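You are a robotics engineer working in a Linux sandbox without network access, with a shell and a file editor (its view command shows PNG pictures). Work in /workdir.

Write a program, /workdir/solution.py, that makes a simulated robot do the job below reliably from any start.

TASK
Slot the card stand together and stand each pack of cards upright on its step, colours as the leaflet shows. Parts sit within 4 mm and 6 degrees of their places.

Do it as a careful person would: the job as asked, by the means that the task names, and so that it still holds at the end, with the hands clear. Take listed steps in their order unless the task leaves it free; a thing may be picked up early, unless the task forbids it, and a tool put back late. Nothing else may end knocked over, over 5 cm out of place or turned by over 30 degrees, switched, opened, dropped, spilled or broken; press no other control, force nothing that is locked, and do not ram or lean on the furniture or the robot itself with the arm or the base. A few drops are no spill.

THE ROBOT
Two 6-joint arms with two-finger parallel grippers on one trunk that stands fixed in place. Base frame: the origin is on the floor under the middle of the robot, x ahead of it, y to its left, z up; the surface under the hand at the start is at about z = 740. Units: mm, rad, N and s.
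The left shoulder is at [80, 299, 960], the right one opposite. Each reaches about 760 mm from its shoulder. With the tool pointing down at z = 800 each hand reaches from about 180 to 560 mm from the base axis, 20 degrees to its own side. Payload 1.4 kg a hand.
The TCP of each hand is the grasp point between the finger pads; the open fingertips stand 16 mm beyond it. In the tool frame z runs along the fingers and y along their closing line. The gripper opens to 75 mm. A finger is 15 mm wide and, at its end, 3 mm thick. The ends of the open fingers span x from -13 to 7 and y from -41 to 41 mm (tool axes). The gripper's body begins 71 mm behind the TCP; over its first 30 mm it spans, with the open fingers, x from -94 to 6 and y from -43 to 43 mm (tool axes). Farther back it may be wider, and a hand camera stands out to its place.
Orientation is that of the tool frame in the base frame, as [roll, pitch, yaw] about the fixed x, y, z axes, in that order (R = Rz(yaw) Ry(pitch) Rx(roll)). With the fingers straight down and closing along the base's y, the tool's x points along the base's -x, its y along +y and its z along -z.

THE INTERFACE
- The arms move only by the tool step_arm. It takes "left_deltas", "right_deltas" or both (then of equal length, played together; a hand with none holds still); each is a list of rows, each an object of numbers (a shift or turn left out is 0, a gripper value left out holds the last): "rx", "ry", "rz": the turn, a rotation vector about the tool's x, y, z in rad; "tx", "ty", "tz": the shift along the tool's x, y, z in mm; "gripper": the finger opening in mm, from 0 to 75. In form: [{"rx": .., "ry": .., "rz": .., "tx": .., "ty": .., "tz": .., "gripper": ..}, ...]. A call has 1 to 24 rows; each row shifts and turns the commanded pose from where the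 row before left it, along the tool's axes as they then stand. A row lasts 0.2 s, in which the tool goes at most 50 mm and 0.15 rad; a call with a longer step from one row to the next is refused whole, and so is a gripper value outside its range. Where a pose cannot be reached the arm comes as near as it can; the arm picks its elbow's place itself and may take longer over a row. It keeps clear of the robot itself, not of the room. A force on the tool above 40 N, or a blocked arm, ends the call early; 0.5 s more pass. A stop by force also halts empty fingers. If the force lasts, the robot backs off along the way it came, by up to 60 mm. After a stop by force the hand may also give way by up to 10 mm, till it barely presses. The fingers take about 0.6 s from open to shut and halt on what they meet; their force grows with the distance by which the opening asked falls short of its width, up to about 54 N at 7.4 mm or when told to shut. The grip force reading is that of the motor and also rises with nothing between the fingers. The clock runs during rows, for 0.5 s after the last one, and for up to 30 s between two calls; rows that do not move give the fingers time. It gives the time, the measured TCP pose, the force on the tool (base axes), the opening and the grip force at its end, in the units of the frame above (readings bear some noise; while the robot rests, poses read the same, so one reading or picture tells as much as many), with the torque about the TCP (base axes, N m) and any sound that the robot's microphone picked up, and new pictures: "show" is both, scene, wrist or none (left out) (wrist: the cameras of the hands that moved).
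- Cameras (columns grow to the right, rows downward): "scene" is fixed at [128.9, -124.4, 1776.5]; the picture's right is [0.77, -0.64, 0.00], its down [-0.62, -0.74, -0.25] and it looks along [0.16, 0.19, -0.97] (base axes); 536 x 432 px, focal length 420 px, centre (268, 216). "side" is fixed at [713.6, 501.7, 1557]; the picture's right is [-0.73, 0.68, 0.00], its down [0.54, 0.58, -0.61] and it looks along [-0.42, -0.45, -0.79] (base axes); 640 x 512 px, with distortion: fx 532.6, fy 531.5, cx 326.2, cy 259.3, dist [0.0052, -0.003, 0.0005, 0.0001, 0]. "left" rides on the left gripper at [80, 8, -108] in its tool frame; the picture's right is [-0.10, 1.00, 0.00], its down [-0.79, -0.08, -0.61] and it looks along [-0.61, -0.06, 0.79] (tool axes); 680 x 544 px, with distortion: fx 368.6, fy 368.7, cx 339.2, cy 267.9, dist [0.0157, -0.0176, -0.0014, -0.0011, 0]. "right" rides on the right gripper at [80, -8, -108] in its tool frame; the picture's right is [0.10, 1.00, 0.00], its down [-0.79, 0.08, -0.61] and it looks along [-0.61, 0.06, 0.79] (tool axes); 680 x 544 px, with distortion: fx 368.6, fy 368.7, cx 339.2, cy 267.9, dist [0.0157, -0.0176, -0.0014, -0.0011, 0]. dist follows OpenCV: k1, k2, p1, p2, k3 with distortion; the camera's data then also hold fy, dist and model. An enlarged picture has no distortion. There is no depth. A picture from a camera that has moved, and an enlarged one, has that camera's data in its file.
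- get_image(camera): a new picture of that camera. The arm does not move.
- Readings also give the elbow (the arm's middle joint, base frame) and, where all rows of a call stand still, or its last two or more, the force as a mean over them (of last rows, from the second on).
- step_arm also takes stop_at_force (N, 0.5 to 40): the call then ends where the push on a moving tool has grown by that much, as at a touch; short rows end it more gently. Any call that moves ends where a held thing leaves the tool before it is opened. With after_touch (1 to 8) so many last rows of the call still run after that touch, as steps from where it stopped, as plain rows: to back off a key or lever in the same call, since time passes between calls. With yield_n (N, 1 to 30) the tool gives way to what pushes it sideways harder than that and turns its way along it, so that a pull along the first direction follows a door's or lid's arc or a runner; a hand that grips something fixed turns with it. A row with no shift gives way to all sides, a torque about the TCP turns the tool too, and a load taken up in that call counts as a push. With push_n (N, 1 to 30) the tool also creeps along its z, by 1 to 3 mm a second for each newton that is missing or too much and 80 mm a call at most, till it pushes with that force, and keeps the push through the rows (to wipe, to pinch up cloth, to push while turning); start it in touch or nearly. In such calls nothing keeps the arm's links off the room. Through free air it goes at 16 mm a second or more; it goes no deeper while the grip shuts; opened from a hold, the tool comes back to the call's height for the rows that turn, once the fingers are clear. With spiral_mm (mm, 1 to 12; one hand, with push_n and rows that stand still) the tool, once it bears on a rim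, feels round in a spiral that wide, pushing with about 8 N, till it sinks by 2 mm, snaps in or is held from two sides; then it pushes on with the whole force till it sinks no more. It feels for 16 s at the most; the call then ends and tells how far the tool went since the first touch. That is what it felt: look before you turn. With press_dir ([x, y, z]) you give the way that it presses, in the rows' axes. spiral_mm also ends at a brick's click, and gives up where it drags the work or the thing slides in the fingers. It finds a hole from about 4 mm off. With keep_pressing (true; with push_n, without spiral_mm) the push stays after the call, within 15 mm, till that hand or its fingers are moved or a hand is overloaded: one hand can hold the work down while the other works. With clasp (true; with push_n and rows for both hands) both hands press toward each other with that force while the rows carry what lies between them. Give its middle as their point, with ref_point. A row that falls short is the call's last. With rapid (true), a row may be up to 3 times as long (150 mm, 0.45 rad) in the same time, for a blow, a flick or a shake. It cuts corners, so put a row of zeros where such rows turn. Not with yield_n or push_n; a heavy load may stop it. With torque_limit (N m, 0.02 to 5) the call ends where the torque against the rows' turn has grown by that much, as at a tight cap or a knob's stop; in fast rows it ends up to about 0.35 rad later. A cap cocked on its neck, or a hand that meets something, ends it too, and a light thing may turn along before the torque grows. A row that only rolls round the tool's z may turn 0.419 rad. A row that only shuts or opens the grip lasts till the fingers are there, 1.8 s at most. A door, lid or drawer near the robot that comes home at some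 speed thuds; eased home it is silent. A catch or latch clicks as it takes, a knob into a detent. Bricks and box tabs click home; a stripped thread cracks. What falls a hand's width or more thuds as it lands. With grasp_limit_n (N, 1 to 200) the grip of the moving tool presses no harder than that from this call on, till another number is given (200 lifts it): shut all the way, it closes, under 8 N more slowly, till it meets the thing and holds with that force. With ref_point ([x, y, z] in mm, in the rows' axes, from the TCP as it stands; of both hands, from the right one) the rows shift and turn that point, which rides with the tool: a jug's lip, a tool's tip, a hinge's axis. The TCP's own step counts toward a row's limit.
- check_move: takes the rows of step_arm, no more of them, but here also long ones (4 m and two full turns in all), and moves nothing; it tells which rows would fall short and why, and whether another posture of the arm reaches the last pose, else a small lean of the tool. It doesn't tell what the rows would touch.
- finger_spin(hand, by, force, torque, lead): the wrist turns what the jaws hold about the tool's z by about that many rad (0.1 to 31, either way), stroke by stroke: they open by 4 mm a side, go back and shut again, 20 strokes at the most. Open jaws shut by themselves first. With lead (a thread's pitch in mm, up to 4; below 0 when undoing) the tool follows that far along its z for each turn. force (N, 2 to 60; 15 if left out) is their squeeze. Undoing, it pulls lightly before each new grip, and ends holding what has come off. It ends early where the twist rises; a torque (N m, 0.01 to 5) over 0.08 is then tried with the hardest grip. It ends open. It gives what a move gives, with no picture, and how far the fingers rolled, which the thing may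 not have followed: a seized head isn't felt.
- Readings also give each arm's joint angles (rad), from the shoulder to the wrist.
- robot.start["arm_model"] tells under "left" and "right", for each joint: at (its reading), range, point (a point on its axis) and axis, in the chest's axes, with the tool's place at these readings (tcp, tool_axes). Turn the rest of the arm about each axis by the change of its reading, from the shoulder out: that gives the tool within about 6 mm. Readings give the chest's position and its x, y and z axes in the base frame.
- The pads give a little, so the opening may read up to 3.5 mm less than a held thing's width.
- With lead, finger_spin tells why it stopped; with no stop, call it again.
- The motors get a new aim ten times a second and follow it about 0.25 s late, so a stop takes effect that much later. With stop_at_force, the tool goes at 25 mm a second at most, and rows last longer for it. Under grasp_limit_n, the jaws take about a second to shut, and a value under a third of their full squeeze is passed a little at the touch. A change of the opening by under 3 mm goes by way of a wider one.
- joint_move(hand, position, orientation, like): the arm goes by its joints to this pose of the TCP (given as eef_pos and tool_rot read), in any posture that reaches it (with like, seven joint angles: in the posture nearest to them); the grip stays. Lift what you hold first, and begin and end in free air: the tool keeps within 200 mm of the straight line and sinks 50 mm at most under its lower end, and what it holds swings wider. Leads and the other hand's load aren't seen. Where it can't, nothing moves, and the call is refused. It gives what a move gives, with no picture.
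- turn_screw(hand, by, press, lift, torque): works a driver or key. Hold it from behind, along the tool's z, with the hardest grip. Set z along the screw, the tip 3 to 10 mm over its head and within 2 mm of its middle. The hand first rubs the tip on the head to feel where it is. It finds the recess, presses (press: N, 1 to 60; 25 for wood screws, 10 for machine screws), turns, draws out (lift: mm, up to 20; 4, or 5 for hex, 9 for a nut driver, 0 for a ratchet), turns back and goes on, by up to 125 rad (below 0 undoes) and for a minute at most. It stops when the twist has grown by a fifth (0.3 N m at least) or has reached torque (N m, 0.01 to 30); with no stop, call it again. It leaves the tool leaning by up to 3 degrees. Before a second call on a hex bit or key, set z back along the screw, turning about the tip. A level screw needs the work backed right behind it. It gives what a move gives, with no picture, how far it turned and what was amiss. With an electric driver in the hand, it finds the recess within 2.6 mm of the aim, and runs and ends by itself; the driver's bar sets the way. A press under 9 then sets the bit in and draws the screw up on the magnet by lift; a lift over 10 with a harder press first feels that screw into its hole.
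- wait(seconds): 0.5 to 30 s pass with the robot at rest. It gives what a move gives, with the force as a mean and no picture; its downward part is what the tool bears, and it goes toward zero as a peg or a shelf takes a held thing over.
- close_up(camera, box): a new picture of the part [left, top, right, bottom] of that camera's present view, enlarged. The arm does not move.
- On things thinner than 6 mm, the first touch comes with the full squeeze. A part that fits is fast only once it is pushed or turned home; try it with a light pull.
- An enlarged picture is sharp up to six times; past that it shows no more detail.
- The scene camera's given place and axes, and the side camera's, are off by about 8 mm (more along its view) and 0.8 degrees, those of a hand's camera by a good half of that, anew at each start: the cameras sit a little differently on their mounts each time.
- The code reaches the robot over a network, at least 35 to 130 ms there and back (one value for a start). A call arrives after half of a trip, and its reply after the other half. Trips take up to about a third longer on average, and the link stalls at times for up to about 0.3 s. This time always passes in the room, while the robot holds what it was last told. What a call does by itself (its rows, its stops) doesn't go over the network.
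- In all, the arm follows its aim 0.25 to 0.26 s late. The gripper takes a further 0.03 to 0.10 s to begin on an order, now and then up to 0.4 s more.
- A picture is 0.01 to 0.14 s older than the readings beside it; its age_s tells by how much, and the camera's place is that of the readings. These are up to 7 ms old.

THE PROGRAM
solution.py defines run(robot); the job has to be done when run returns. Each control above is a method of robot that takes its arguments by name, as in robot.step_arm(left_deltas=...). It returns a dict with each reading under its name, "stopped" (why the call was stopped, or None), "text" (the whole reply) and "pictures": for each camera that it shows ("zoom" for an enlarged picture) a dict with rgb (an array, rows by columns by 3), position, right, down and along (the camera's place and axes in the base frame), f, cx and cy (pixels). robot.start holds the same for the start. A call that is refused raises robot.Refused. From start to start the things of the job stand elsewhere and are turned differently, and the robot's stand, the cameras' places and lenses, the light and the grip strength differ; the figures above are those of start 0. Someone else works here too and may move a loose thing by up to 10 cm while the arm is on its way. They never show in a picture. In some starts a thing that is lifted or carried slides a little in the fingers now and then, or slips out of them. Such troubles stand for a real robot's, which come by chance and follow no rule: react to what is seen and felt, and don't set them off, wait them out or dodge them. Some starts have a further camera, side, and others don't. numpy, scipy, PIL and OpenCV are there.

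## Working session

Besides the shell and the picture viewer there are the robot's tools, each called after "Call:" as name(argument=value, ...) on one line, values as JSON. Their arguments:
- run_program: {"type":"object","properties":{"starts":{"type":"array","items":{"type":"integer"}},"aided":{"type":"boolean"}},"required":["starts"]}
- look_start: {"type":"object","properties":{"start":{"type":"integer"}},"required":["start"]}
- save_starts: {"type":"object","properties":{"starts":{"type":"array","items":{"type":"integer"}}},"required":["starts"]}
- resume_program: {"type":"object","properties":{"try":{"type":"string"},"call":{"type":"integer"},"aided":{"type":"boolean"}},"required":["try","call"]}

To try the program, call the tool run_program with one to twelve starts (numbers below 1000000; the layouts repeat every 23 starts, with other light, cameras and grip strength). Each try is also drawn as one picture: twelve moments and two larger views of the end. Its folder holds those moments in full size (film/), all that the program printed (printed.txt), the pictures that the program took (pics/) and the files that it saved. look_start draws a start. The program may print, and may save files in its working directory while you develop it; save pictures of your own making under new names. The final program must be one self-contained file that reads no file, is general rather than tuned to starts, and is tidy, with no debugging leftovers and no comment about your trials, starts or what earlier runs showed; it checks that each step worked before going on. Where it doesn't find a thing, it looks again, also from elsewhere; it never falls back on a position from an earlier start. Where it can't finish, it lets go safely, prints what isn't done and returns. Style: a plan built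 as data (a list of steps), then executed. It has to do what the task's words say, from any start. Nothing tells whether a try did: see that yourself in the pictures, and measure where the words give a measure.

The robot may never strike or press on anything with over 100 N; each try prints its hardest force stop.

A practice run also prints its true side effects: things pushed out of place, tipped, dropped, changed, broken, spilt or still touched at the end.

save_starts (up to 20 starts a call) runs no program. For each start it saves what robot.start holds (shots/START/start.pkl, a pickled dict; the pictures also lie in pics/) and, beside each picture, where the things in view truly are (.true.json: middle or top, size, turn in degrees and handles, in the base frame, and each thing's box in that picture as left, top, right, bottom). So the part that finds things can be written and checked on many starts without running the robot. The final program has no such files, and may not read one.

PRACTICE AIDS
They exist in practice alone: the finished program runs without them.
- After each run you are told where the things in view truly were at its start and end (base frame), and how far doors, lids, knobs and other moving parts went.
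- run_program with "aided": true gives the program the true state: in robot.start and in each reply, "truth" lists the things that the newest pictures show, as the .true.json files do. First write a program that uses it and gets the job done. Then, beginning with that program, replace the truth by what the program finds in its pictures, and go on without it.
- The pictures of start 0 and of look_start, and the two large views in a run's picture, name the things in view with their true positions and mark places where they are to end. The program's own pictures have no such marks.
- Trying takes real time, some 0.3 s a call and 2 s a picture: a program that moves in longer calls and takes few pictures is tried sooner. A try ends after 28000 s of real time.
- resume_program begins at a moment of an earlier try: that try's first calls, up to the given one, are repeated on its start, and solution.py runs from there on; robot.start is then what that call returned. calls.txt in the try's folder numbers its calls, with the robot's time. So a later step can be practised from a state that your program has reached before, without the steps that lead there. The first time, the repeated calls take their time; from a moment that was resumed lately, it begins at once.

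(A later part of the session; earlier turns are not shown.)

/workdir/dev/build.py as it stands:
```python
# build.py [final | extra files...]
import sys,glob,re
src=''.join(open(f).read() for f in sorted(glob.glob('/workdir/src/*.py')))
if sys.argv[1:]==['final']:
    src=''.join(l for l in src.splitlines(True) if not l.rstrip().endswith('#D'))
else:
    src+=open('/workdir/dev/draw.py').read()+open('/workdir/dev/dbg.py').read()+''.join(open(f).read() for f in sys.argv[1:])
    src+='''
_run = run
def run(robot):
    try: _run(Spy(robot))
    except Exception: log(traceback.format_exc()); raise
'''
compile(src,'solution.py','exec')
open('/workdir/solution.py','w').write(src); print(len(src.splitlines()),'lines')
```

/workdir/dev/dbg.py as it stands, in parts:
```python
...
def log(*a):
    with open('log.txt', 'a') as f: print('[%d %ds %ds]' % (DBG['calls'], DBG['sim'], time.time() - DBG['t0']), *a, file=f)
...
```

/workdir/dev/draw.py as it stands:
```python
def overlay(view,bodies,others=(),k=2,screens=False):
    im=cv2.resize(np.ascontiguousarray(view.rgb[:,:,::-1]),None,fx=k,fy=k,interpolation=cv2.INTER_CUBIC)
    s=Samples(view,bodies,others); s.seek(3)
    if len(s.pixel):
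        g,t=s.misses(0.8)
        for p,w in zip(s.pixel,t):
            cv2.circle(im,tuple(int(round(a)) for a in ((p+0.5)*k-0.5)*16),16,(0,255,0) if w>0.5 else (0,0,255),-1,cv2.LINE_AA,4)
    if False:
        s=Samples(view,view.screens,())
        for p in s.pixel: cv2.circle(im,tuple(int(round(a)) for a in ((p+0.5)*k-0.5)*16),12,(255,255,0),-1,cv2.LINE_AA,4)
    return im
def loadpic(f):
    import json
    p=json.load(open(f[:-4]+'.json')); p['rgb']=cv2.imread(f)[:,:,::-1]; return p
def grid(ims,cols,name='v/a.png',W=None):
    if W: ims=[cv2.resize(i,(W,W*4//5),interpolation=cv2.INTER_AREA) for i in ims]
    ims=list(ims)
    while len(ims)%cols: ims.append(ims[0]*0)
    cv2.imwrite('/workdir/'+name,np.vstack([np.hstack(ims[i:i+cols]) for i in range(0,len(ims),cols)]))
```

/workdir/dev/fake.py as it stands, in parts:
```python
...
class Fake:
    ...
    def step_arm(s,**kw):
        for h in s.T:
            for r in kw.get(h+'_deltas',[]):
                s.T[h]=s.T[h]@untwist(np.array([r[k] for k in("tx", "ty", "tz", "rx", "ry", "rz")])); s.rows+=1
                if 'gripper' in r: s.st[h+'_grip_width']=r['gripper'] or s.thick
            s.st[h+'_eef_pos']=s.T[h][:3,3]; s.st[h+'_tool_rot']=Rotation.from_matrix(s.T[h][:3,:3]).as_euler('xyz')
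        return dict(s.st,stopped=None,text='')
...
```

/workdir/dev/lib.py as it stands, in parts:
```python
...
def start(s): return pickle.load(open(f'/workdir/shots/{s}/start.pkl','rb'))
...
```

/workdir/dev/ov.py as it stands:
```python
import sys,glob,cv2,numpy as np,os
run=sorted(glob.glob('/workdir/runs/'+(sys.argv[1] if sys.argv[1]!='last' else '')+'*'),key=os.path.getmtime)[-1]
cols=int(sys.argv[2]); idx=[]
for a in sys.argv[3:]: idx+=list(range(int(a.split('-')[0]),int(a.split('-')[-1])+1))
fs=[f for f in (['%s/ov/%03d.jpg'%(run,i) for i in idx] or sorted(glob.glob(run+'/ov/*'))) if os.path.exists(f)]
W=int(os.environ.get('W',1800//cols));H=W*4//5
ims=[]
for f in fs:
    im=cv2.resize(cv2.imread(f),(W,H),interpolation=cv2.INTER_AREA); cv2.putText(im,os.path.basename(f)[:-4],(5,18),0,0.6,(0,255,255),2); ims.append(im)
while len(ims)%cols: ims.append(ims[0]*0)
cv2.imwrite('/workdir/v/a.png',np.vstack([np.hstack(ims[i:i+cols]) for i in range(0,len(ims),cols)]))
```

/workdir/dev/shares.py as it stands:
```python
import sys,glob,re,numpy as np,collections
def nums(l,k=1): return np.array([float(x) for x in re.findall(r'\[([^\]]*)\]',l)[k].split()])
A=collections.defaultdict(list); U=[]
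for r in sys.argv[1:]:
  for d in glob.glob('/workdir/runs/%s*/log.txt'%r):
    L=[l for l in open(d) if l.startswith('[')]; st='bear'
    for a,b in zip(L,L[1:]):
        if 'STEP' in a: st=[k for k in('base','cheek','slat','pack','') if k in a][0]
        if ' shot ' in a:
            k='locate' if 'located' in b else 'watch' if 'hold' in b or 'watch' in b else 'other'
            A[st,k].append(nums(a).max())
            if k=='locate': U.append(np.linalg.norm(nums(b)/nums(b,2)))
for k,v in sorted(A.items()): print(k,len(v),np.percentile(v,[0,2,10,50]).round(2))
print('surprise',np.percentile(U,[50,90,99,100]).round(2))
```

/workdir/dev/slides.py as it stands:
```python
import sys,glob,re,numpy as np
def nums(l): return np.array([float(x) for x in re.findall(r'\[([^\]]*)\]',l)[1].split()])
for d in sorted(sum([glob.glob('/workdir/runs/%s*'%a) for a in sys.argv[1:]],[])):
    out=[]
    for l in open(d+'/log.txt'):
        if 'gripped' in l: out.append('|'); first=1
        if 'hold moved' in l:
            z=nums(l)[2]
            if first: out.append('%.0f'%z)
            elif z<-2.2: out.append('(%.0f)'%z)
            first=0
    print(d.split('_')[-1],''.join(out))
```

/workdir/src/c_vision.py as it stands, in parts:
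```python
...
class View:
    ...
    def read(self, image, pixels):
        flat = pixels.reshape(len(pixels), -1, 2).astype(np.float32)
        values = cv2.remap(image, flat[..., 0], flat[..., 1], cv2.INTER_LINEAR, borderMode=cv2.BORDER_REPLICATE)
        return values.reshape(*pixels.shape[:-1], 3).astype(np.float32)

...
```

```bash
cd /workdir; sed -n '/STEP slot in slat 6/,$p' runs/024_start74/log.txt | cut -c1-170 | grep -v "   shot" | head -70
```

```text
[305 678s 494s] STEP slot in slat 6
[305 678s 496s]   grasp ((0, (0, 0, 58)), -1.5707963267948966, 15) slack 0.12 reach 0.02 cost 5.6 free 6.3
[305 678s 496s]    travel left via 1 checks 14 ends [30.04 28.06] goal [0.04 0.83 1.04 1.36 0.29 2.03] 32
[307 684s 499s]    located left moved [-2.44  0.97 -0.54 -0.33  0.14  0.18] prior [3.94 4.1  3.94 0.83 0.79 0.75] [0.85 0.99]
[309 692s 502s]    settle left 5.18 sag [ 3.47 -7.73 19.57 -4.23 -4.54 -3.4 ]
[310 697s 503s]    settle left 1.7 sag [ 3.8  -7.78 22.8  -7.   -3.36 -2.67]
[311 697s 505s]    located left moved [ 0.26  0.32 -0.   -0.01  0.19 -0.15] prior [3.23 3.18 2.76 0.59 0.59 0.62] [0.87 0.99]
[313 705s 508s]    settle left 2.34 sag [ 4.05 -9.94 21.23 -4.78 -2.41 -1.24]
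[314 707s 508s]   gripped 5.0 q [0.04 0.89 1.21 1.14 0.29 2.04]
[317 715s 513s]    viewpoint right 220 32 340 0
[317 715s 513s]    travel right via 0 checks 0 ends [60. 60.] goal [ 0.88 -0.02  1.36  1.19  0.09  0.3 ] 32
[319 716s 515s]    located right moved [ 1.53  2.14  1.64  0.02  0.27 -0.22] prior [3.51 3.24 3.08 0.67 0.72 0.7 ] [0.98]
[319 716s 515s]    travel left via 1 checks 1 ends [60.   30.65] goal [-0.61  0.51  0.92  1.48  0.23  0.95] 32
[321 719s 518s]    hold moved [-1.55  2.41 -1.49  1.3  -0.04  0.12] base [368.54  62.58] 0.41
[321 719s 518s]   watch [-8.62 -1.88 79.79  0.66 -2.23 -0.11] F [ 2.5 -2.2  1.4]
[323 726s 522s]    settle left 3.11 sag [ 0.59 -8.06 25.44 -9.02 -2.04 -1.53]
[324 726s 523s]    hold moved [-0.13 -0.49  0.94  0.09 -0.33  0.04] base [368.21  62.58] 0.4
[324 726s 523s]   watch [-7.57 -2.21 64.77  0.14 -0.2  -0.18] F [-0.7  0.3 -1.1]
[326 734s 526s]    settle left 1.91 sag [  0.74  -5.29  23.57 -10.51  -2.64  -3.6 ]
[327 734s 528s]    hold moved [-0.26  0.06  0.25 -0.   -0.03  0.01] base [368.03  62.55] 0.41
[327 734s 528s]   watch [-2.8  -0.49 34.19  0.02 -0.06  0.24] F [-0.4  0.  -0.5]
[331 742s 535s]    hold moved [-0.12 -0.16  0.81  0.14 -0.35 -0.02] base [367.9   62.72] 0.01
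[331 742s 535s]   watch [-0.06  0.91  1.64  0.39  0.22  0.52] F [ 1.5  0.2 -0.3]
[333 745s 540s]    hold moved [ 0.02 -0.74  1.02  0.13 -0.34 -0.06] base [367.76  63.  ] -0.18
[333 745s 540s]   watch [-0.28  0.84  1.1   0.29 -0.26  0.41] F [-2.3  1.6  2.3]
[333 745s 540s]   rests [ 0.64  1.59  0.23  0.29 -0.26  0.41]
[335 752s 547s]    settle left 2.3 sag [  0.48  -2.03  23.69 -12.11  -3.    -4.37]
[337 756s 552s]    hold moved [-0.92 -0.    1.19  0.04 -0.2   0.18] base [367.84  64.16] -0.3
[337 756s 552s]   watch [-0.41  1.27  1.45  0.56 -0.51  0.61] F [-0.2 -0.1  2.1]
[337 756s 552s]   rests [ 0.67  2.17  0.43  0.56 -0.51  0.61]
[339 763s 558s]    settle left 0.88 sag [  1.03  -1.84  22.94 -12.05  -2.74  -5.57]
[341 766s 563s]    hold moved [-0.63 -0.6   1.65  0.01 -0.22  0.24] base [367.79  64.  ] -0.53
[341 766s 563s]   watch [-0.49  0.98  2.05  0.34 -0.48  0.48] F [-1.   0.6  0.1]
[343 771s 568s]    hold moved [-0.09  0.57  0.37 -0.11 -0.13  0.13] base [368.05  64.34] -0.6
[343 771s 568s]   watch [-0.55  1.12  2.07  0.46 -0.51  0.47] F [ 1.8 -0.1  6.3]
[345 776s 574s]    hold moved [-0.18 -0.74  0.94  0.11 -0.29 -0.06] base [368.29  64.31] -0.75
[345 776s 574s]   watch [-0.6   1.1   2.22  0.46 -0.51  0.46] F [ 1.5 -1.6  9.2]
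[347 784s 581s]    settle left 0.93 sag [  0.65   0.09  20.7  -10.55  -3.21  -6.66]
[349 787s 585s]    hold moved [-0.3  -0.05 -0.69  0.18 -0.05 -0.02] base [368.21  64.44] -0.87
[349 787s 585s]   watch [-0.84  1.03  2.76  0.35 -0.64  0.48] F [ 1.1 -0.9  4.1]
[351 792s 590s]    hold moved [ 0.18  0.34  0.35 -0.13 -0.1   0.13] base [368.37  65.19] -0.8
[351 792s 590s]   watch [-0.94  1.07  2.59  0.45 -0.53  0.46] F [ 0.9 -0.2  6.4]
[353 797s 596s]    hold moved [ 0.01 -0.14  0.78 -0.02 -0.07  0.08] base [368.41  65.76] -0.88
[353 797s 596s]   watch [-0.87  1.23  2.48  0.43 -0.53  0.48] F [-3.6  1.5  7.6]
[355 805s 603s]    settle left 1.16 sag [ 0.37 -0.61 20.95 -9.44 -4.45 -6.91]
[357 808s 608s]    hold moved [-0.41 -0.31 -0.93  0.13 -0.2  -0.16] base [368.71  65.58] -1.03
[357 808s 608s]   watch [-1.07  1.05  2.79  0.11 -0.48  0.34] F [0.2 0.7 3.4]
[359 813s 613s]    hold moved [ 0.34  0.47  0.58  0.   -0.    0.03] base [368.75  65.36] -1.04
[359 813s 613s]   watch [-1.31  0.97  2.82  0.24 -0.23  0.4 ] F [-3.1  1.8  3.7]
[361 818s 619s]    hold moved [0.71 0.63 0.63 0.02 0.04 0.18] base [368.61  65.91] -0.93
[361 818s 619s]   watch [-1.17  1.1   2.65  0.37 -0.36  0.41] F [-1.5  1.   7.6]
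[363 826s 626s]    settle left 0.86 sag [ -0.17  -1.02  21.73 -11.15  -4.94  -8.24]
[365 829s 631s]    hold moved [-0.84 -0.05 -1.09  0.24  0.07 -0.16] base [368.84  65.17] -1.02
[365 829s 631s]   watch [-1.15  0.97  2.78  0.31 -0.49  0.31] F [ 0.6 -0.7  3.8]
[367 834s 637s]    hold moved [ 0.43  0.86  0.14  0.   -0.1   0.16] base [368.91  64.81] -1.11
[367 834s 637s]   watch [-1.14  0.95  2.75  0.38 -0.48  0.35] F [ 1.  -0.5  7.5]
[369 839s 643s]    hold moved [-0.41 -1.08  0.48 -0.09 -0.02 -0.11] base [369.41  64.73] -1.24
[369 839s 643s]   watch [-1.38  0.8   2.77  0.35 -0.22  0.2 ] F [ 0.3 -0.9  8.5]
[369 839s 643s] TROUBLE the slat does not come to its place
[372 851s 654s]    viewpoint right 219 32 340 0
[372 851s 654s]    travel right via 0 checks 0 ends [60.   58.54] goal [ 0.9  -0.    1.34  1.2   0.12  0.34] 32
[374 852s 657s]    located right moved [ 8.5   2.23  1.61  0.3  -0.11 -0.02] prior [3.   2.88 2.61 0.57 0.61 0.65] [0.41]
[374 852s 657s] TROUBLE the base is not where it should be
[374 852s 657s]    travel left via 0 checks 0 ends [23.05 60.  ] goal [ 0.78 -0.22  1.64  1.36  0.13  0.28] 32
[375 857s 661s]    travel right via 0 checks 0 ends [60. 60.] goal [-0.74 -0.23  1.81  1.22 -0.08 -0.19] 32
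[381 861s 674s] TROUBLE the right hand finds no place to look from
[381 861s 674s] TROUBLE the right hand finds no place to look from
[381 861s 674s] TROUBLE the right hand finds no place to look from
[381 861s 674s] TROUBLE the right hand finds no place to look from
[381 861s 674s]    travel left via 0 checks 0 ends [60. 60.] goal [0.06 0.82 0.86 1.54 0.33 2.07] 32
```

```bash
cd /workdir && sed -n '/STEP slot in cheek 1/,$p' runs/024_start83/log.txt | cut -c1-260 | head -40; sed -n '60,79p' runs/024_start83/calls.txt | tr '\n' ';'
```

```text
[54 89s 75s] STEP slot in cheek 1
[54 89s 76s]   grasp ((0, (26, 0, 104)), 0, 15) slack 0.58 reach 0.53 cost 0.0 free 12
[54 89s 76s]    travel right via 0 checks 0 ends [60.   44.22] goal [-0.02  0.36  1.63  0.89  0.01 -0.05] 32
[56 92s 78s]    shot 22 [0.85] [1012  860  301  268]
[56 92s 78s]    located right moved [-0.15  1.69 -0.02 -0.25 -0.11  0.07] prior [6.04 5.18 4.21 0.9  1.05 0.84] [0.85 0.89]
[58 100s 81s]    settle right 2.7 sag [-0.2   0.85  1.64  3.72 -1.19  1.28]
[59 100s 82s]    shot 23 [0.82] [1009  832  305  270]
[59 100s 82s]    located right moved [-0.08  0.75 -0.02  0.07  0.22 -0.08] prior [4.3  4.08 3.04 0.7  0.65 0.8 ] [0.82 0.89]
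[61 109s 85s]    settle right 1.14 sag [ 0.06  0.21  4.1   1.43 -1.16  0.27]
[62 110s 86s]   gripped 5.5 q [-0.02  0.57  1.54  0.76  0.01 -0.05]
[65 116s 92s]    viewpoint left 139 30 346 -3
[65 116s 92s]    travel left via 0 checks 0 ends [38.57 58.55] goal [-0.93 -0.37  2.28  0.57 -0.07 -0.31] 32
[67 119s 95s]    shot 24 [0.96] [168 161]
[67 119s 95s]    located left moved [ 2.82  0.58  2.18 -0.83  0.12  0.19] prior [7.18 5.61 4.69 1.23 1.4  0.96] [0.96]
[67 119s 96s]    travel right via 2 checks 86 ends [33.99 40.  ] goal [0.67 0.53 1.4  1.   0.17 0.61] 32
[68 122s 98s]    TEXT ['heard: thud', 'stopped in row 10 (right hand): the held thing left the tool; the commanded pose is now the measured one']
[68 122s 98s] TROUBLE the cheek slipped out of the fingers
[70 125s 99s]    viewpoint left 140 31 352 -1
[70 125s 99s]    travel left via 0 checks 0 ends [58.95 58.71] goal [-0.97 -0.37  2.26  0.61 -0.12 -0.33] 32
[72 126s 102s]    shot 25 [0.59 0.59 0.58 0.59] [367 215]
[72 126s 102s]    located left moved [ 1.29 -1.97 -0.01 -0.14 -0.02  0.19] prior [3.64 3.95 3.23 0.74 0.67 0.69] [0.59]
[72 126s 102s] TROUBLE the base is not where it should be
[72 126s 102s]    travel left via 0 checks 0 ends [55.55 60.  ] goal [ 0.7  -0.22  1.82  1.19  0.09  0.19] 32
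[73 131s 103s]    travel right via 0 checks 0 ends [60. 60.] goal [-0.71 -0.22  1.81  1.2  -0.06 -0.21] 32
[76 135s 109s]    shot 26 [0.21 0.22 0.26 0.23] [73 57]
[77 135s 110s]    shot 27 [0.51 0.5  0.5  0.51] [479 244]
[78 135s 110s]    shot 28 [0.13 0.13 0.13 0.13] [34 33]
[79 135s 111s]    shot 29 [0.52 0.52 0.52 0.52] [540 283]
[79 135s 112s] TROUBLE the left hand finds no place to look from
[79 135s 112s] TROUBLE the left hand finds no place to look from
[79 135s 112s] TROUBLE the left hand finds no place to look from
[79 135s 112s] TROUBLE the left hand finds no place to look from
[79 135s 112s] NOT DONE the left hand finds no place to look from
60 106.2 s step_arm;61 109.0 s step_arm;62 110.6 s step_arm;63 112.9 s step_arm;64 115.1 s step_arm;65 116.7 s step_arm;66 119.3 s step_arm;67 119.3 s get_image;68 122.9 s step_arm;69 123.9 s step_arm;70 125.2 s step_arm;71 126.7 s step_arm;72 126.7 s get_image;73 131.3 s step_arm;74 135.0 s step_arm;75 135.0 s get_image;76 136.8 s close_up;77 137.1 s close_up;78 137.6 s close_up;79 137.9 s close_up;
```

```bash
cd /workdir && grep " shot " runs/024_start74/log.txt | sed -n '/^\[327/,$p' | cut -c1-80 | awk 'NR<5 || NR>15'; ls runs/024_start83/film; python3 - <<'E'
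import cv2,glob,numpy as np
f=sorted(glob.glob('runs/024_start83/film/*'))
a=cv2.imread(sorted(glob.glob('runs/024_start83/pics/*scene.png'))[-1]); print(a.shape)
cv2.imwrite('v/b.png',cv2.resize(a,None,fx=2,fy=2,interpolation=cv2.INTER_CUBIC))
E
```

```text
[327 734s 528s]    shot 96 [0.96] [500 490 146 140]
[331 742s 535s]    shot 97 [0.91] [543 492 138 136]
[333 745s 540s]    shot 98 [0.91] [544 494 136 134]
[337 756s 552s]    shot 99 [0.9] [545 491 138 134]
[369 839s 643s]    shot 111 [0.87] [546 473 135 130]
[374 852s 657s]    shot 112 [0.36 0.36 0.36 0.41] [275 112]
[378 861s 671s]    shot 113 [0.61 0.61 0.61 0.61] [153 153]
[379 861s 672s]    shot 114 [0.63 0.63 0.63 0.63] [157 157]
[380 861s 673s]    shot 115 [0.62 0.62 0.12 0.62] [157 156]
[381 861s 674s]    shot 116 [0.21 0.21 0.21 0.21] [149  52]
00_0s.png
01_5s.png
02_9s.png
03_27s.png
04_40s.png
05_51s.png
06_65s.png
07_80s.png
08_99s.png
09_119s.png
10_135s.png
11_138s.png
(432, 536, 3)
```

View /workdir/v/b.png

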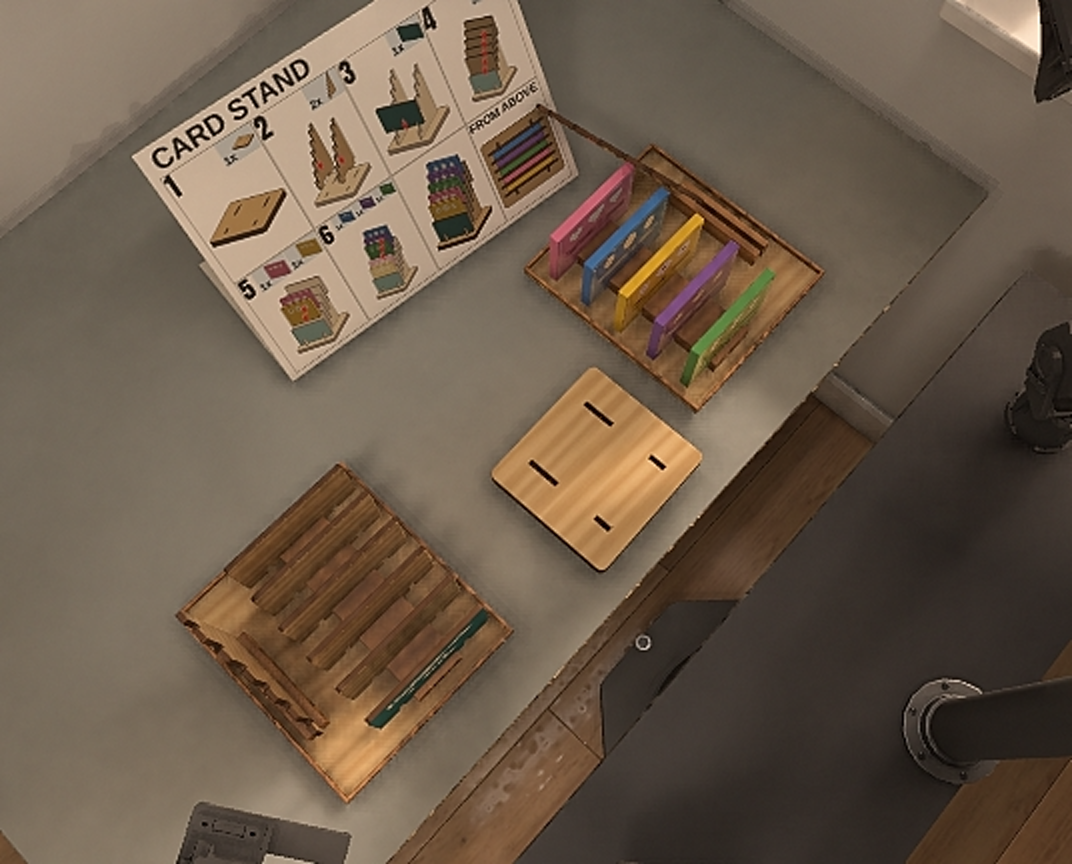

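```bash
cd /workdir && W=800 python3 dev/ov.py 024_start74 2 96 98 111 112
```

```text
(no output)
```

View /workdir/v/a.png

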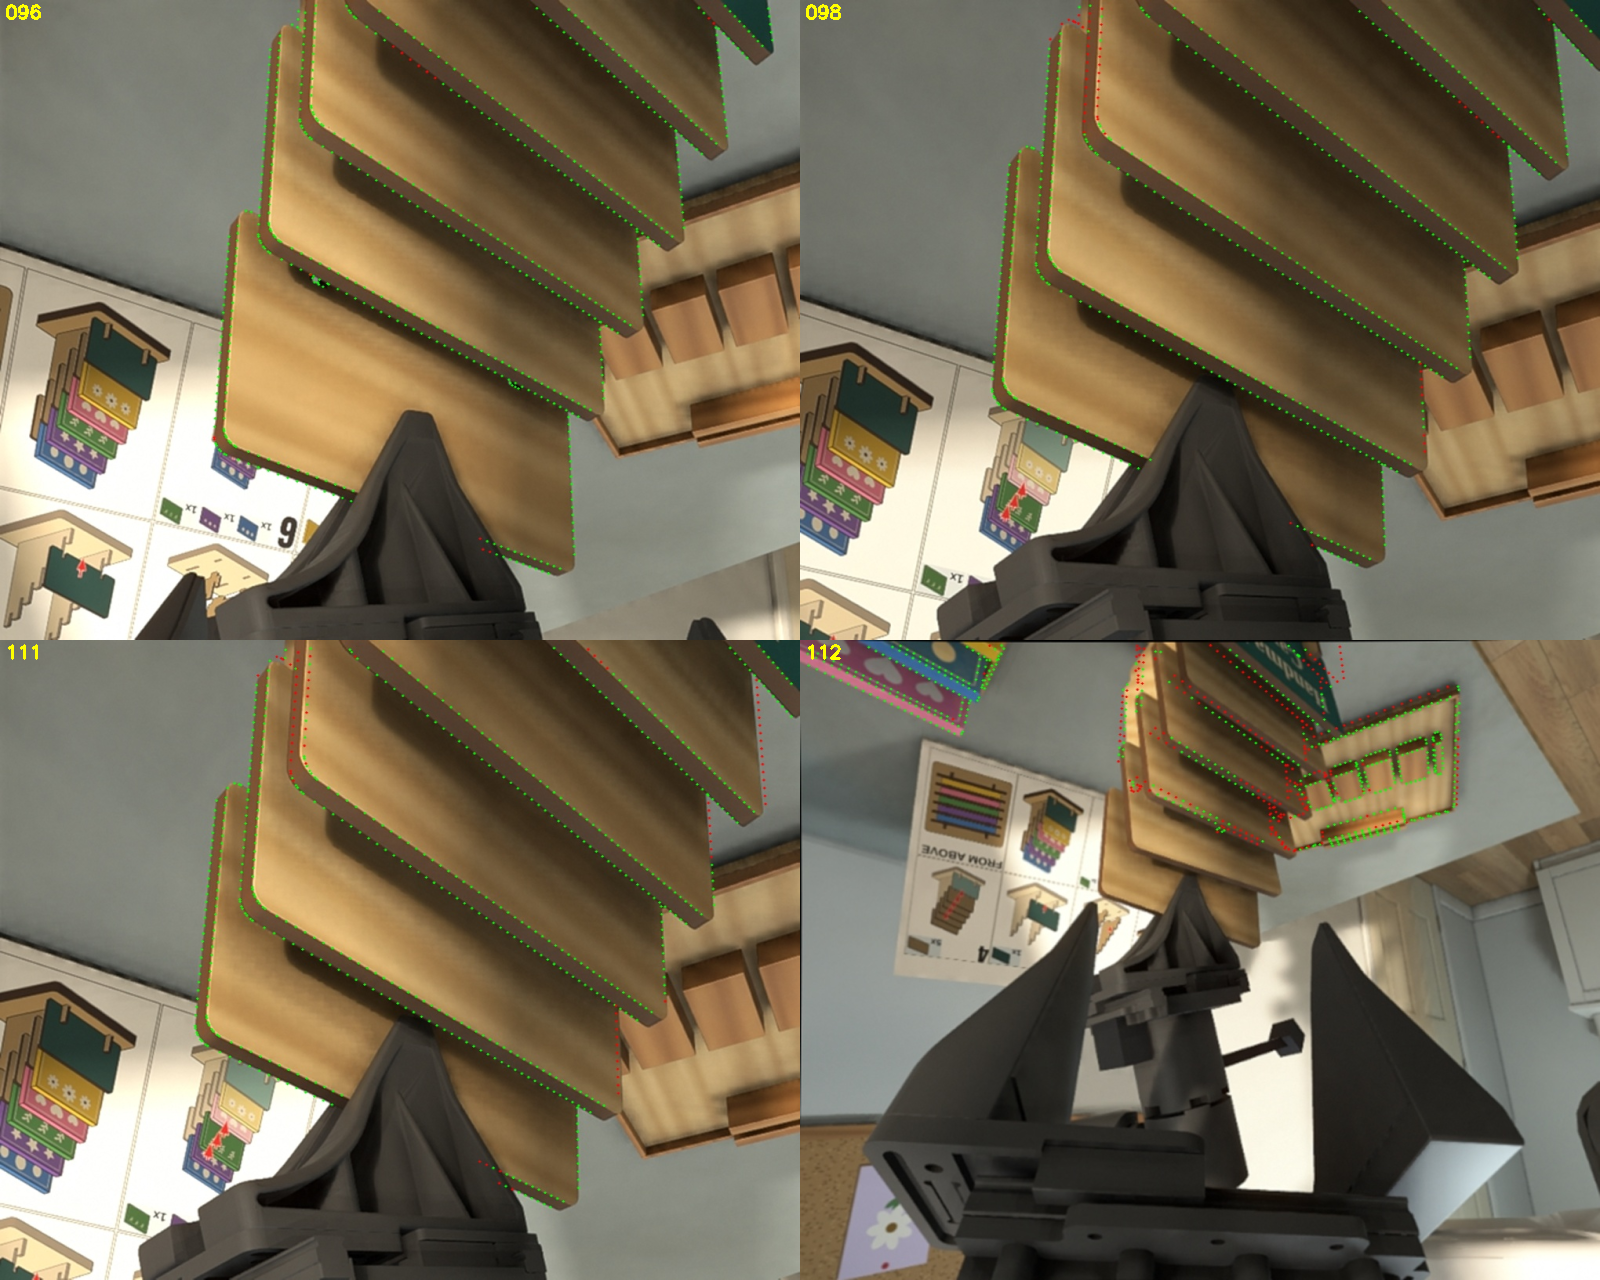

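```bash
cd /workdir && sed -n '/STEP slot in slat 4/,/STEP slot in slat 5/p' runs/024_start80/log.txt | cut -c1-130 | grep -E "watch|rests|TROUBLE|grasp" | awk 'NR<20 || NR>60'
```

```text
[236 487s 361s]   grasp ((0, (0, 0, 58)), -1.5707963267948966, 20) slack 0.49 reach 0.17 cost 1.1 free 6.2
[251 519s 381s]   watch [-7.56  0.65 97.84 -0.7  -1.01 -0.04] F [-1.   1.6 -0.2]
[254 526s 386s]   watch [-9.73  0.1  64.14  0.26  0.08  0.06] F [ 0.3 -0.4 -0.2]
[257 534s 391s]   watch [-4.96  1.21 34.91  0.04  0.21 -0.1 ] F [-0.4  0.  -0.7]
[261 542s 398s]   watch [ 0.91 -0.31  2.37 -0.68  0.52 -0.28] F [ 1.2 -0.8 -1.1]
[263 546s 405s]   watch [ 1.3  -1.   -1.57 -0.87 -0.08 -0.57] F [-0.5  0.8  0.9]
[267 556s 416s]   watch [ 1.53 -1.37 -1.55 -0.4  -0.16 -0.44] F [ 0.6 -0.2  2.2]
[267 556s 416s]   rests [-0.36 -2.79  0.31 -0.4  -0.16 -0.44]
[271 567s 428s]   watch [ 1.54 -1.42 -1.33 -0.58 -0.3  -0.27] F [ 1.8 -0.9  3.6]
[271 567s 428s]   rests [-0.25 -2.77  0.45 -0.58 -0.3  -0.27]
[275 578s 439s]   watch [ 1.54 -1.32 -1.43 -0.54 -0.01 -0.27] F [ 2.2 -2.3  4. ]
[275 578s 439s]   rests [-0.33 -2.73  0.42 -0.54 -0.01 -0.27]
[279 588s 450s]   watch [ 1.61 -1.23 -1.66 -0.68  0.25 -0.35] F [ 1.5 -1.   2. ]
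[283 599s 461s]   watch [ 1.5  -1.29 -1.21 -0.24 -0.2  -0.09] F [0.2 0.2 2.9]
[283 599s 461s] TROUBLE the slat does not come to its place
[290 612s 473s]   watch [-6.45  0.29 85.59  1.35  0.14  0.72] F [ 4.9 -3.2  2. ]
[293 619s 479s]   watch [-8.52 -0.72 67.13 -0.14  0.08 -0.09] F [-0.4  0.2 -0.8]
[296 627s 484s]   watch [-4.27  0.29 35.95 -0.05  0.06  0.23] F [-1.3  0.9 -1.1]
[300 635s 492s]   watch [ 0.54  0.04 -0.17 -0.33  0.95 -0.15] F [ 1.2 -1.  -1.1]
[413 909s 761s]   watch [-7.37  0.59 67.49  0.12 -0.32 -0.09] F [-0.5  0.2 -1.3]
[416 917s 766s]   watch [-3.6   0.47 35.07 -0.03  0.09  0.23] F [ 2.3 -2.6 -0.4]
[420 925s 774s]   watch [ 1.12 -0.23  3.36 -0.65  0.52 -0.07] F [ 2.3 -1.8 -0.2]
[422 929s 779s]   watch [ 1.58 -0.3  -1.66 -0.51 -0.18 -0.31] F [-0.7  1.4  1.4]
[426 939s 790s]   watch [ 1.32  0.12 -1.4  -0.07 -0.25  0.03] F [-0.4  1.4  0. ]
[426 939s 790s]   rests [-0.13 -1.08  0.05 -0.07 -0.25  0.03]
[432 950s 797s]   watch [ 0.96  0.66 -1.19 -0.21  0.33  0.21] F [ 0.5 -1.  -0.8]
[432 950s 797s]   rests [-0.39 -0.47  0.17 -0.21  0.33  0.21]
```

```bash
cd /workdir && W=500 python3 dev/ov.py 024_start74 2 113 114 && cp v/a.png v/b.png && W=500 python3 dev/ov.py 024_start83 2 27 29 && python3 -c "
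import cv2,numpy as np
cv2.imwrite('v/a.png',np.hstack([cv2.imread('v/b.png'),cv2.imread('v/a.png')]))"
```

```text
(no output)
```

View /workdir/v/a.png

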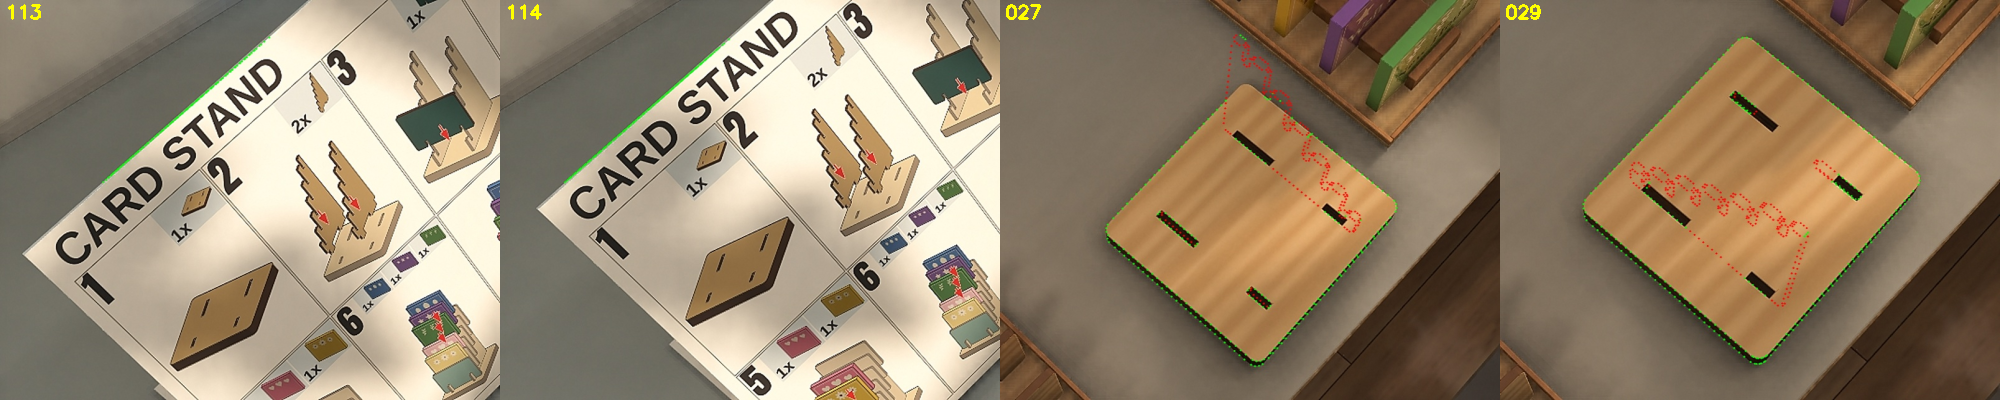

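```bash
cd /workdir && python3 - <<'E'
import glob,re,numpy as np,collections
np.set_printoptions(precision=1,suppress=True,linewidth=200)
# measured offsets after release (truly seated), and the watches after slide and first press
A=collections.defaultdict(list); B=collections.defaultdict(list)
for r in sorted(glob.glob('runs/01[67]_*')+glob.glob('runs/02[234]_*')):
    for s in open(r+'/log.txt').read().split('STEP ')[1:-1]:
        k=[k for k in('cheek','slat','pack') if k in s.split('\n')[0]]
        w=[np.array(m.split(),float) for m in re.findall(r'watch \[([^\]]*)\]',s)]
        if k and w:
            A[k[0]].append(w[-1]); B[k[0]].append(len(w))
            if len(w)>9: print(r,s.split('\n')[0],np.array(w)[:16,2])
for k,v in A.items(): print(k,len(v),'\n',np.percentile(v,[0,2,50,98,100],axis=0),np.bincount(np.minimum(B[k],20)))
E
```

```text
runs/016_start12 slot in slat 4 from the front [89.  64.9 33.8 35.   1.   0.1  0.2  0.1 -0.1 -0.1]
runs/016_start15 slot in the left cheek [54.4 14.8 17.3 12.  14.1 17.5 12.  16.  15.7 15.3 16.4 16.5  1.9 -0.   0. ]
runs/016_start16 slot in the left cheek [59.4 14.5 16.  12.6 15.2 15.9 16.9  3.6  0.2  0.2]
runs/016_start19 stand its pack on step 3 [91.1 70.3 73.2 58.1 72.7 70.  29.5 70.9 72.9 24.4 -5.1 -5.2 -3.3 -2.5]
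runs/016_start3 stand its pack on step 3 [94.7 70.  71.  30.5 74.7 12.6  0.3  0.8  0.4  0.5 -0.4]
runs/016_start6 slot in the left cheek [58.8 14.8 16.1 15.9 12.3 16.2 16.7  5.  -0.1 -0. ]
runs/016_start9 slot in the left cheek [60.6 15.2 12.4 14.4 17.  15.3 14.9 14.4  6.3  0.4  0.3]
runs/016_start9 slot in slat 4 from the front [94.4 62.8 67.7 35.1 13.8 32.8 33.7  2.5  0.2 -0.1]
runs/017_start50 slot in cheek 2 [56.6 15.2 15.6 14.8 17.1 12.4 14.9 16.1 15.5 16.4 16.3  0.9  0.2  0.2]
runs/017_start56 slot in slat 4 [92.9 68.  34.1 14.4 34.8 14.5 34.6  2.3 -0.9 -0.4]
runs/017_start59 slot in slat 5 [94.7 63.6 64.2 39.  35.4 34.1  4.  -2.  -1.8 -1.9 -1.5 -0.5]
runs/022_start20 slot in cheek 1 [56.9 15.5 11.8 15.5 11.9 14.1 17.2 15.9  3.9 -0.1 -0.1]
runs/023_start20 slot in cheek 2 [55.8 14.6 12.  15.8 15.5 15.2 16.1 16.3  2.6  0.2  0.1]
runs/024_start78 slot in cheek 1 [ 7.4 11.2 14.8 14.6 12.2 14.6 17.1  2.9 -0.   0. ]
runs/024_start78 slot in cheek 2 [60.8 14.3 15.  16.4 17.8 12.3 15.1 16.   4.4 -0.1  0. ]
runs/024_start80 slot in cheek 1 [60.8 14.2 15.3 17.9 15.1 16.2 12.  15.2 15.3 16.8 17.4  3.5  0.3  0.2]
runs/024_start80 slot in slat 4 [97.8 64.1 34.9  2.4 -1.6 -1.6 -1.3 -1.4 -1.7 -1.2 85.6 67.1 36.  -0.2 -1.8 -1.6]
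runs/024_start86 slot in cheek 1 [59.6 14.1 14.2 12.  15.3 17.4 15.4  4.2  0.   0.1]
runs/024_start90 slot in cheek 2 [57.3 14.6 12.6 15.7 16.9 11.8 15.9 16.5 15.2  4.2  0.4  0.3]
runs/024_start91 slot in cheek 1 [55.1 13.7 15.4 16.  11.9 14.9 15.7 12.  14.3 17.6  3.  -0.1 -0. ]
cheek 66 
 [[-0.6 -0.2 -0.3 -0.2 -0.1 -0.1]
 [-0.5 -0.2 -0.2 -0.1 -0.  -0.1]
 [-0.2  0.1  0.1  0.   0.1  0. ]
 [ 0.3  0.4  0.4  0.3  0.2  0.2]
 [ 0.4  0.4  0.4  0.3  0.3  0.2]] [ 0  0  0  0  0 13 14  9 11  6  4  4  1  1  2  1]
slat 180 
 [[-1.1 -0.4 -1.5 -0.5 -0.8 -0.4]
 [-0.5 -0.3 -0.8 -0.2 -0.3 -0.3]
 [ 0.2  0.3 -0.2 -0.   0.2  0.1]
 [ 1.   1.1  0.9  0.3  0.6  0.4]
 [ 1.2  1.4  1.3  0.6  0.7  0.8]] [ 0  0  0  0  0  0 85 61 13 16  3  0  1  0  0  0  0  0  0  0  1]
pack 111 
 [[-3.2 -2.7 -2.5 -1.  -1.2 -1. ]
 [-2.8 -2.5 -2.  -0.9 -1.1 -0.8]
 [ 0.2 -0.6 -0.5 -0.3 -0.2 -0.2]
 [ 2.5  1.3  1.3  0.3  0.8  0.5]
 [ 2.7  2.   1.9  0.5  1.1  0.6]] [ 0  0  0  0  0 37 49 13  7  3  0  1  0  0  1]
```

```bash
cd /workdir && sed -n '/STEP slot in cheek 1/,/STEP slot in cheek 2/p' runs/024_start78/log.txt | cut -c1-150 | grep -E "watch|hold|TEXT" | head -6; python3 dev/slides.py 024; python3 dev/shares.py 024; grep -h -A5 " inspect" runs/024*/log.txt | tr -d '[]' | awk 'NF==6{printf "%.1f/%.1f/%.1f  ",$1,$2,$5} /inspect/{print ""}'; grep -c TEXT runs/024*/log.txt; grep -h TEXT runs/024_start{70,78,80,84,86,87,90,91}/log.txt | cut -c1-150 | head
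```

```text
[73 145s 101s]    hold moved [ -2.35  -1.55 -44.92   0.12   0.17   0.27] base [401.28 -18.55] 0.6
[73 145s 101s]   watch [-0.58  0.35  7.36  0.49  0.23  0.08] F [4.1 3.5 0.5]
[77 157s 109s]    hold moved [-0.1   0.26 -5.91 -0.14  0.19  0.15] base [401.65 -18.67] 0.6
[77 157s 109s]   watch [ 0.04  0.19 11.17 -0.17 -0.02 -0.06] F [ 0.7  0.5 -0.6]
[80 167s 116s]    hold moved [ 0.87 -0.97 -0.02 -0.13 -0.03 -0.09] base [401.95 -18.55] 0.66
[80 167s 117s]   watch [-1.63 -2.34 14.83 -0.35  0.43  0.05] F [ 1.   0.4 -0.6]
start70 |0|-1|-2|-2|-23(-6)|-1(-4)|-8|-0|-19|-1|-2|-2|-9(-4)(-4)
start74 |-2|0|-2(-4)|-2|-2|-2|-10|-1
start78 |-45(-6)|-0|-6|-5|-2(-4)|-2|-1|-1|-2|-1|-2|-2|-4
start80 |-1|-1|-0|-1|-1|-1(-3)|-1|-0|-3|-1|-3|-2|-4
start83 |
start84 |-0|-1|-2|-3|-3|-3|-4|-4|-2|-2|-3|-2|-2
start86 |-1|-1|-2|-2|-3|-2|-1|-2|-2|-2|-2|-3|-3
start87 |0|-1|-3|-11(-6)|-3|-12|-2|-12|-3|-7|-2|-2(-2)|-2
start90 |-5|1|-1|-8(-7)|-2|-1|-6|-1|-2|-1|-2(-6)|-3|-4
start91 |-3|-0|-1|-2|-2|-3|-1|-3|-4|-3|-4|-4|-5
('', 'locate') 50 [0.83 0.84 0.85 0.91]
('', 'other') 79 [0.65 0.72 0.8  0.92]
('base', 'locate') 58 [0.84 0.87 0.92 0.94]
('cheek', 'locate') 58 [0.59 0.79 0.82 0.9 ]
('cheek', 'other') 4 [0.13 0.14 0.17 0.38]
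('cheek', 'watch') 151 [0.87 0.88 0.89 0.93]
('pack', 'locate') 120 [0.67 0.72 0.76 0.83]
('pack', 'watch') 229 [0.73 0.79 0.84 0.92]
('slat', 'locate') 167 [0.41 0.75 0.79 0.88]
('slat', 'other') 4 [0.21 0.23 0.33 0.62]
('slat', 'watch') 414 [0.66 0.73 0.8  0.93]
surprise [0.64 1.15 1.74 3.05]

0.1/1.8/0.1  -0.5/0.2/-0.5  -1.3/-0.0/-1.0  -0.2/0.1/-0.5  -0.6/0.6/-1.0  
-1.1/-1.4/-1.0  0.2/-0.2/-1.1  -0.6/1.7/-1.4  -0.2/-0.2/-0.8  -0.2/-0.2/-0.9  
0.3/0.1/0.2  0.3/-0.1/0.0  -0.4/0.1/-0.6  -1.1/-1.9/-1.1  -1.2/-1.7/-1.4  
-0.6/-1.0/-0.5  -0.8/-1.3/-1.2  -0.5/-0.1/-1.4  -0.2/0.6/-1.2  -0.4/0.7/-1.6  
-0.1/0.5/-0.2  0.1/1.0/-0.3  0.2/-0.3/-0.1  -0.2/0.4/-0.7  -0.1/0.2/-0.9  
0.5/0.6/0.1  0.2/0.9/-0.0  -0.7/0.8/-0.8  0.1/-0.6/-0.3  -0.5/0.6/-1.3  
0.6/0.3/-0.1  0.6/-0.8/-0.6  0.3/0.4/-0.8  0.0/0.6/-0.8  -0.5/-0.8/-1.8  
0.5/0.4/0.1  0.5/0.8/0.0  -0.7/1.2/-0.7  -4.8/-0.8/-9.1  0.0/1.2/-0.4  
0.4/0.4/0.1  0.5/0.7/-0.1  -0.7/1.0/-0.8  0.3/0.4/-0.3  0.1/1.0/-0.6  runs/024_start70/log.txt:0
runs/024_start74/log.txt:17
runs/024_start78/log.txt:0
runs/024_start80/log.txt:0
runs/024_start83/log.txt:1
runs/024_start84/log.txt:0
runs/024_start86/log.txt:0
runs/024_start87/log.txt:0
runs/024_start90/log.txt:0
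runs/024_start91/log.txt:0
```

```bash
cd /workdir && sed -n '/STEP stand its pack on step 5/,/STEP see/p' runs/024_start91/log.txt | cut -c1-150 | grep -E "watch|shot|grasp|rests"; n=$(sed -n '/STEP stand its pack on step 5/,/STEP see/p' runs/024_start91/log.txt | grep " shot " | tail -1 | sed 's/.*shot \([0-9]*\).*/\1/'); W=600 python3 dev/ov.py 024_start91 3 $((n-5))-$n
```

```text
[498 1159s 845s]   grasp ((0, (0, 0, 75)), 1.5707963267948966, 40) slack 0.40 reach 0.13 cost 3.3 free 2.6
[500 1163s 848s]    shot 138 [0.76] [487 370  70  67]
[504 1176s 853s]    shot 139 [0.76] [520 397  78  76]
[512 1194s 864s]    shot 140 [0.89] [399 354]
[514 1198s 867s]    shot 141 [0.96] [664 639 247 241]
[514 1198s 867s]   watch [-13.06  -5.26  91.71  -0.68  -0.55   0.29] F [2.5 0.3 0.8]
[519 1211s 875s]    shot 142 [0.94] [720 694 277 260]
[519 1211s 875s]   watch [-3.5   1.59 72.18  0.39  0.03  0.27] F [-1.9 -0.3 -1.3]
[523 1223s 885s]    shot 143 [0.88] [824 791 190 168]
[523 1223s 885s]   watch [ 0.33 -1.5  16.94 -0.08  0.37  0.12] F [ 0.1 -0.2 -1.6]
[525 1228s 892s]    shot 144 [0.84] [872 839 156 131]
[525 1228s 892s]   watch [ 2.59 -0.42 -1.06 -0.08  0.21  0.07] F [-1.7 -0.8  0.9]
[525 1228s 892s]   rests [ 1.49  0.44  0.06 -0.08  0.21  0.07]
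[532 1240s 901s]    shot 145 [0.73] [870 639 209 208]
[532 1240s 901s]   watch [ 2.66 -0.53 -1.29 -0.03 -0.03  0.17] F [-0.5 -0.6 -1.8]
[532 1240s 901s]   rests [ 1.37  0.48  0.03 -0.03 -0.03  0.17]
```

View /workdir/v/a.png

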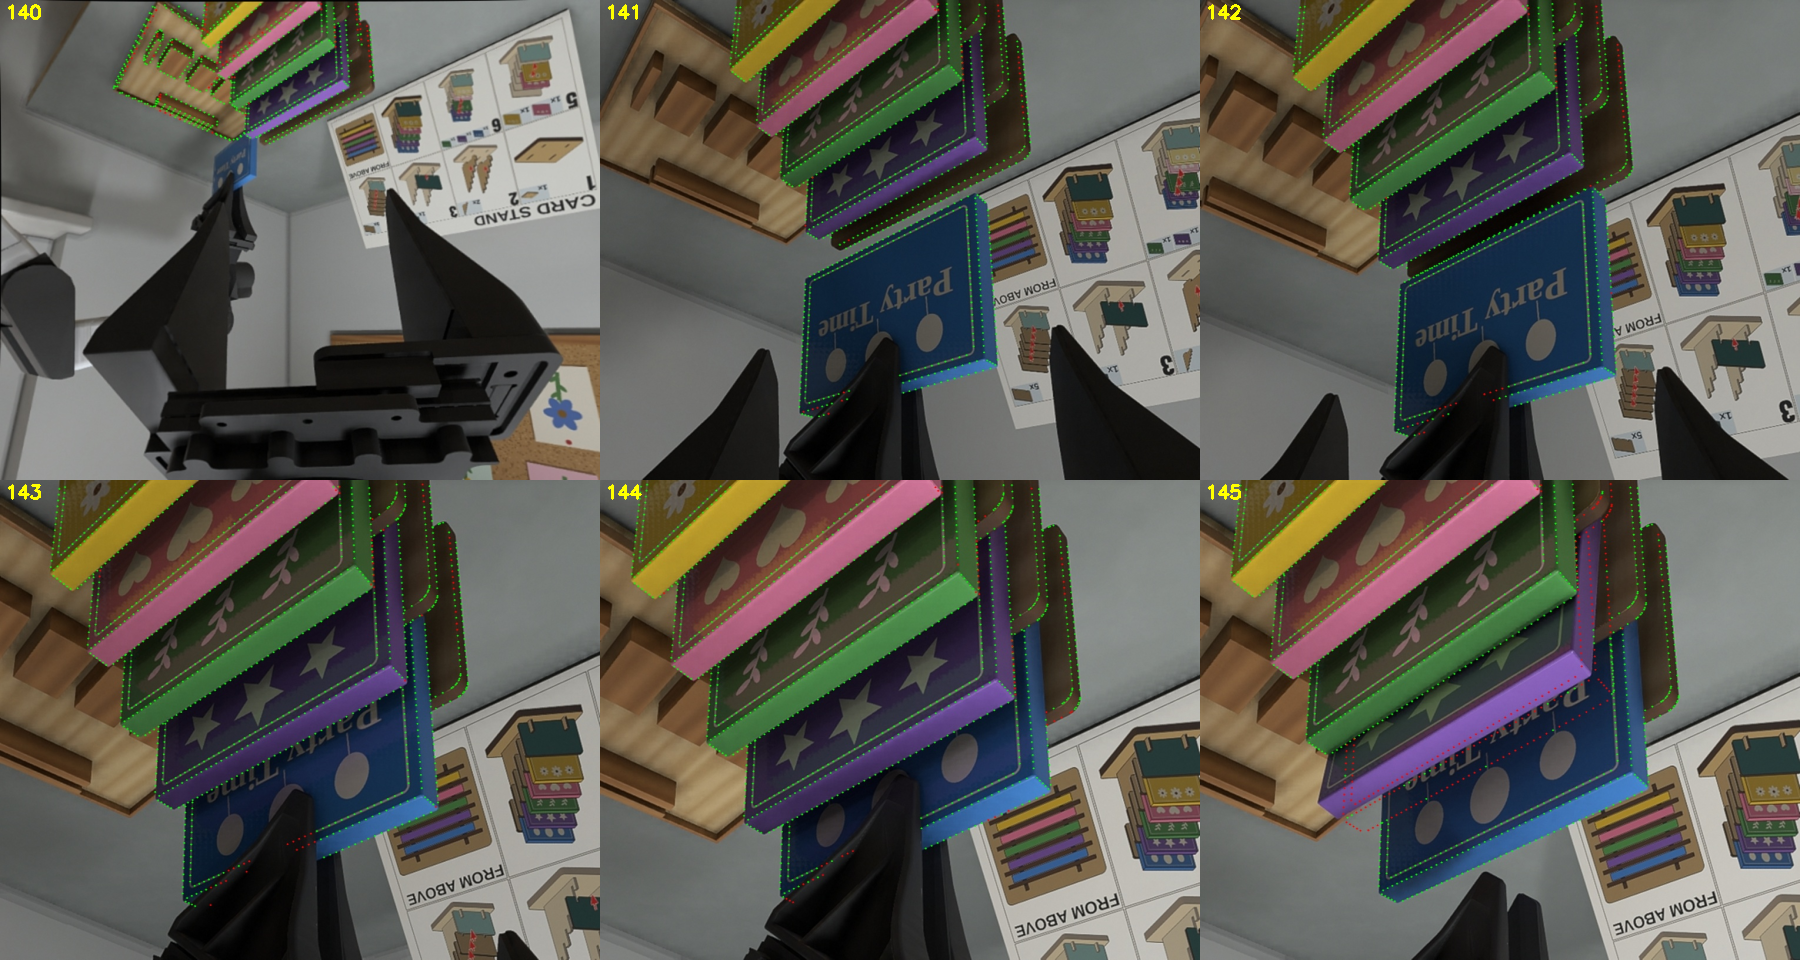

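```bash
cd /workdir && sed -n '523,533p' runs/024_start91/calls.txt; cat > dev/x8.py <<'E'

def run(robot):
    print(robot.start['right_grip_width'], robot.start['right_eef_pos'])
    def rep(w, r):
        robot.close_up(camera='left', box=[215, 0, 485, 216]); print(w, r['right_eef_pos'], r['right_grip_width'], r['time_s'])
    rep('start', robot.start)
    for o in OPEN: rep(o, robot.step_arm(right_deltas=[dict(gripper=o), dict(tx=0), dict(tx=0)]))
OPEN = (7.3, 10.8, 14.3, 19)
E
python3 dev/build.py dev/x8.py; grep gripped runs/024_start91/log.txt | tail -1
```

```text
523 1223.3 s close_up
524 1228.8 s step_arm
525 1229.0 s close_up
526 1230.3 s step_arm
527 1231.5 s step_arm
528 1232.8 s step_arm
529 1234.4 s step_arm
530 1235.8 s step_arm
531 1240.5 s step_arm
532 1240.6 s close_up
533 1245.6 s step_arm
1751 lines
[507 1185s 857s]   gripped 11.4 q [-0.05  0.74  1.45  0.99 -0.71 -1.87]
```

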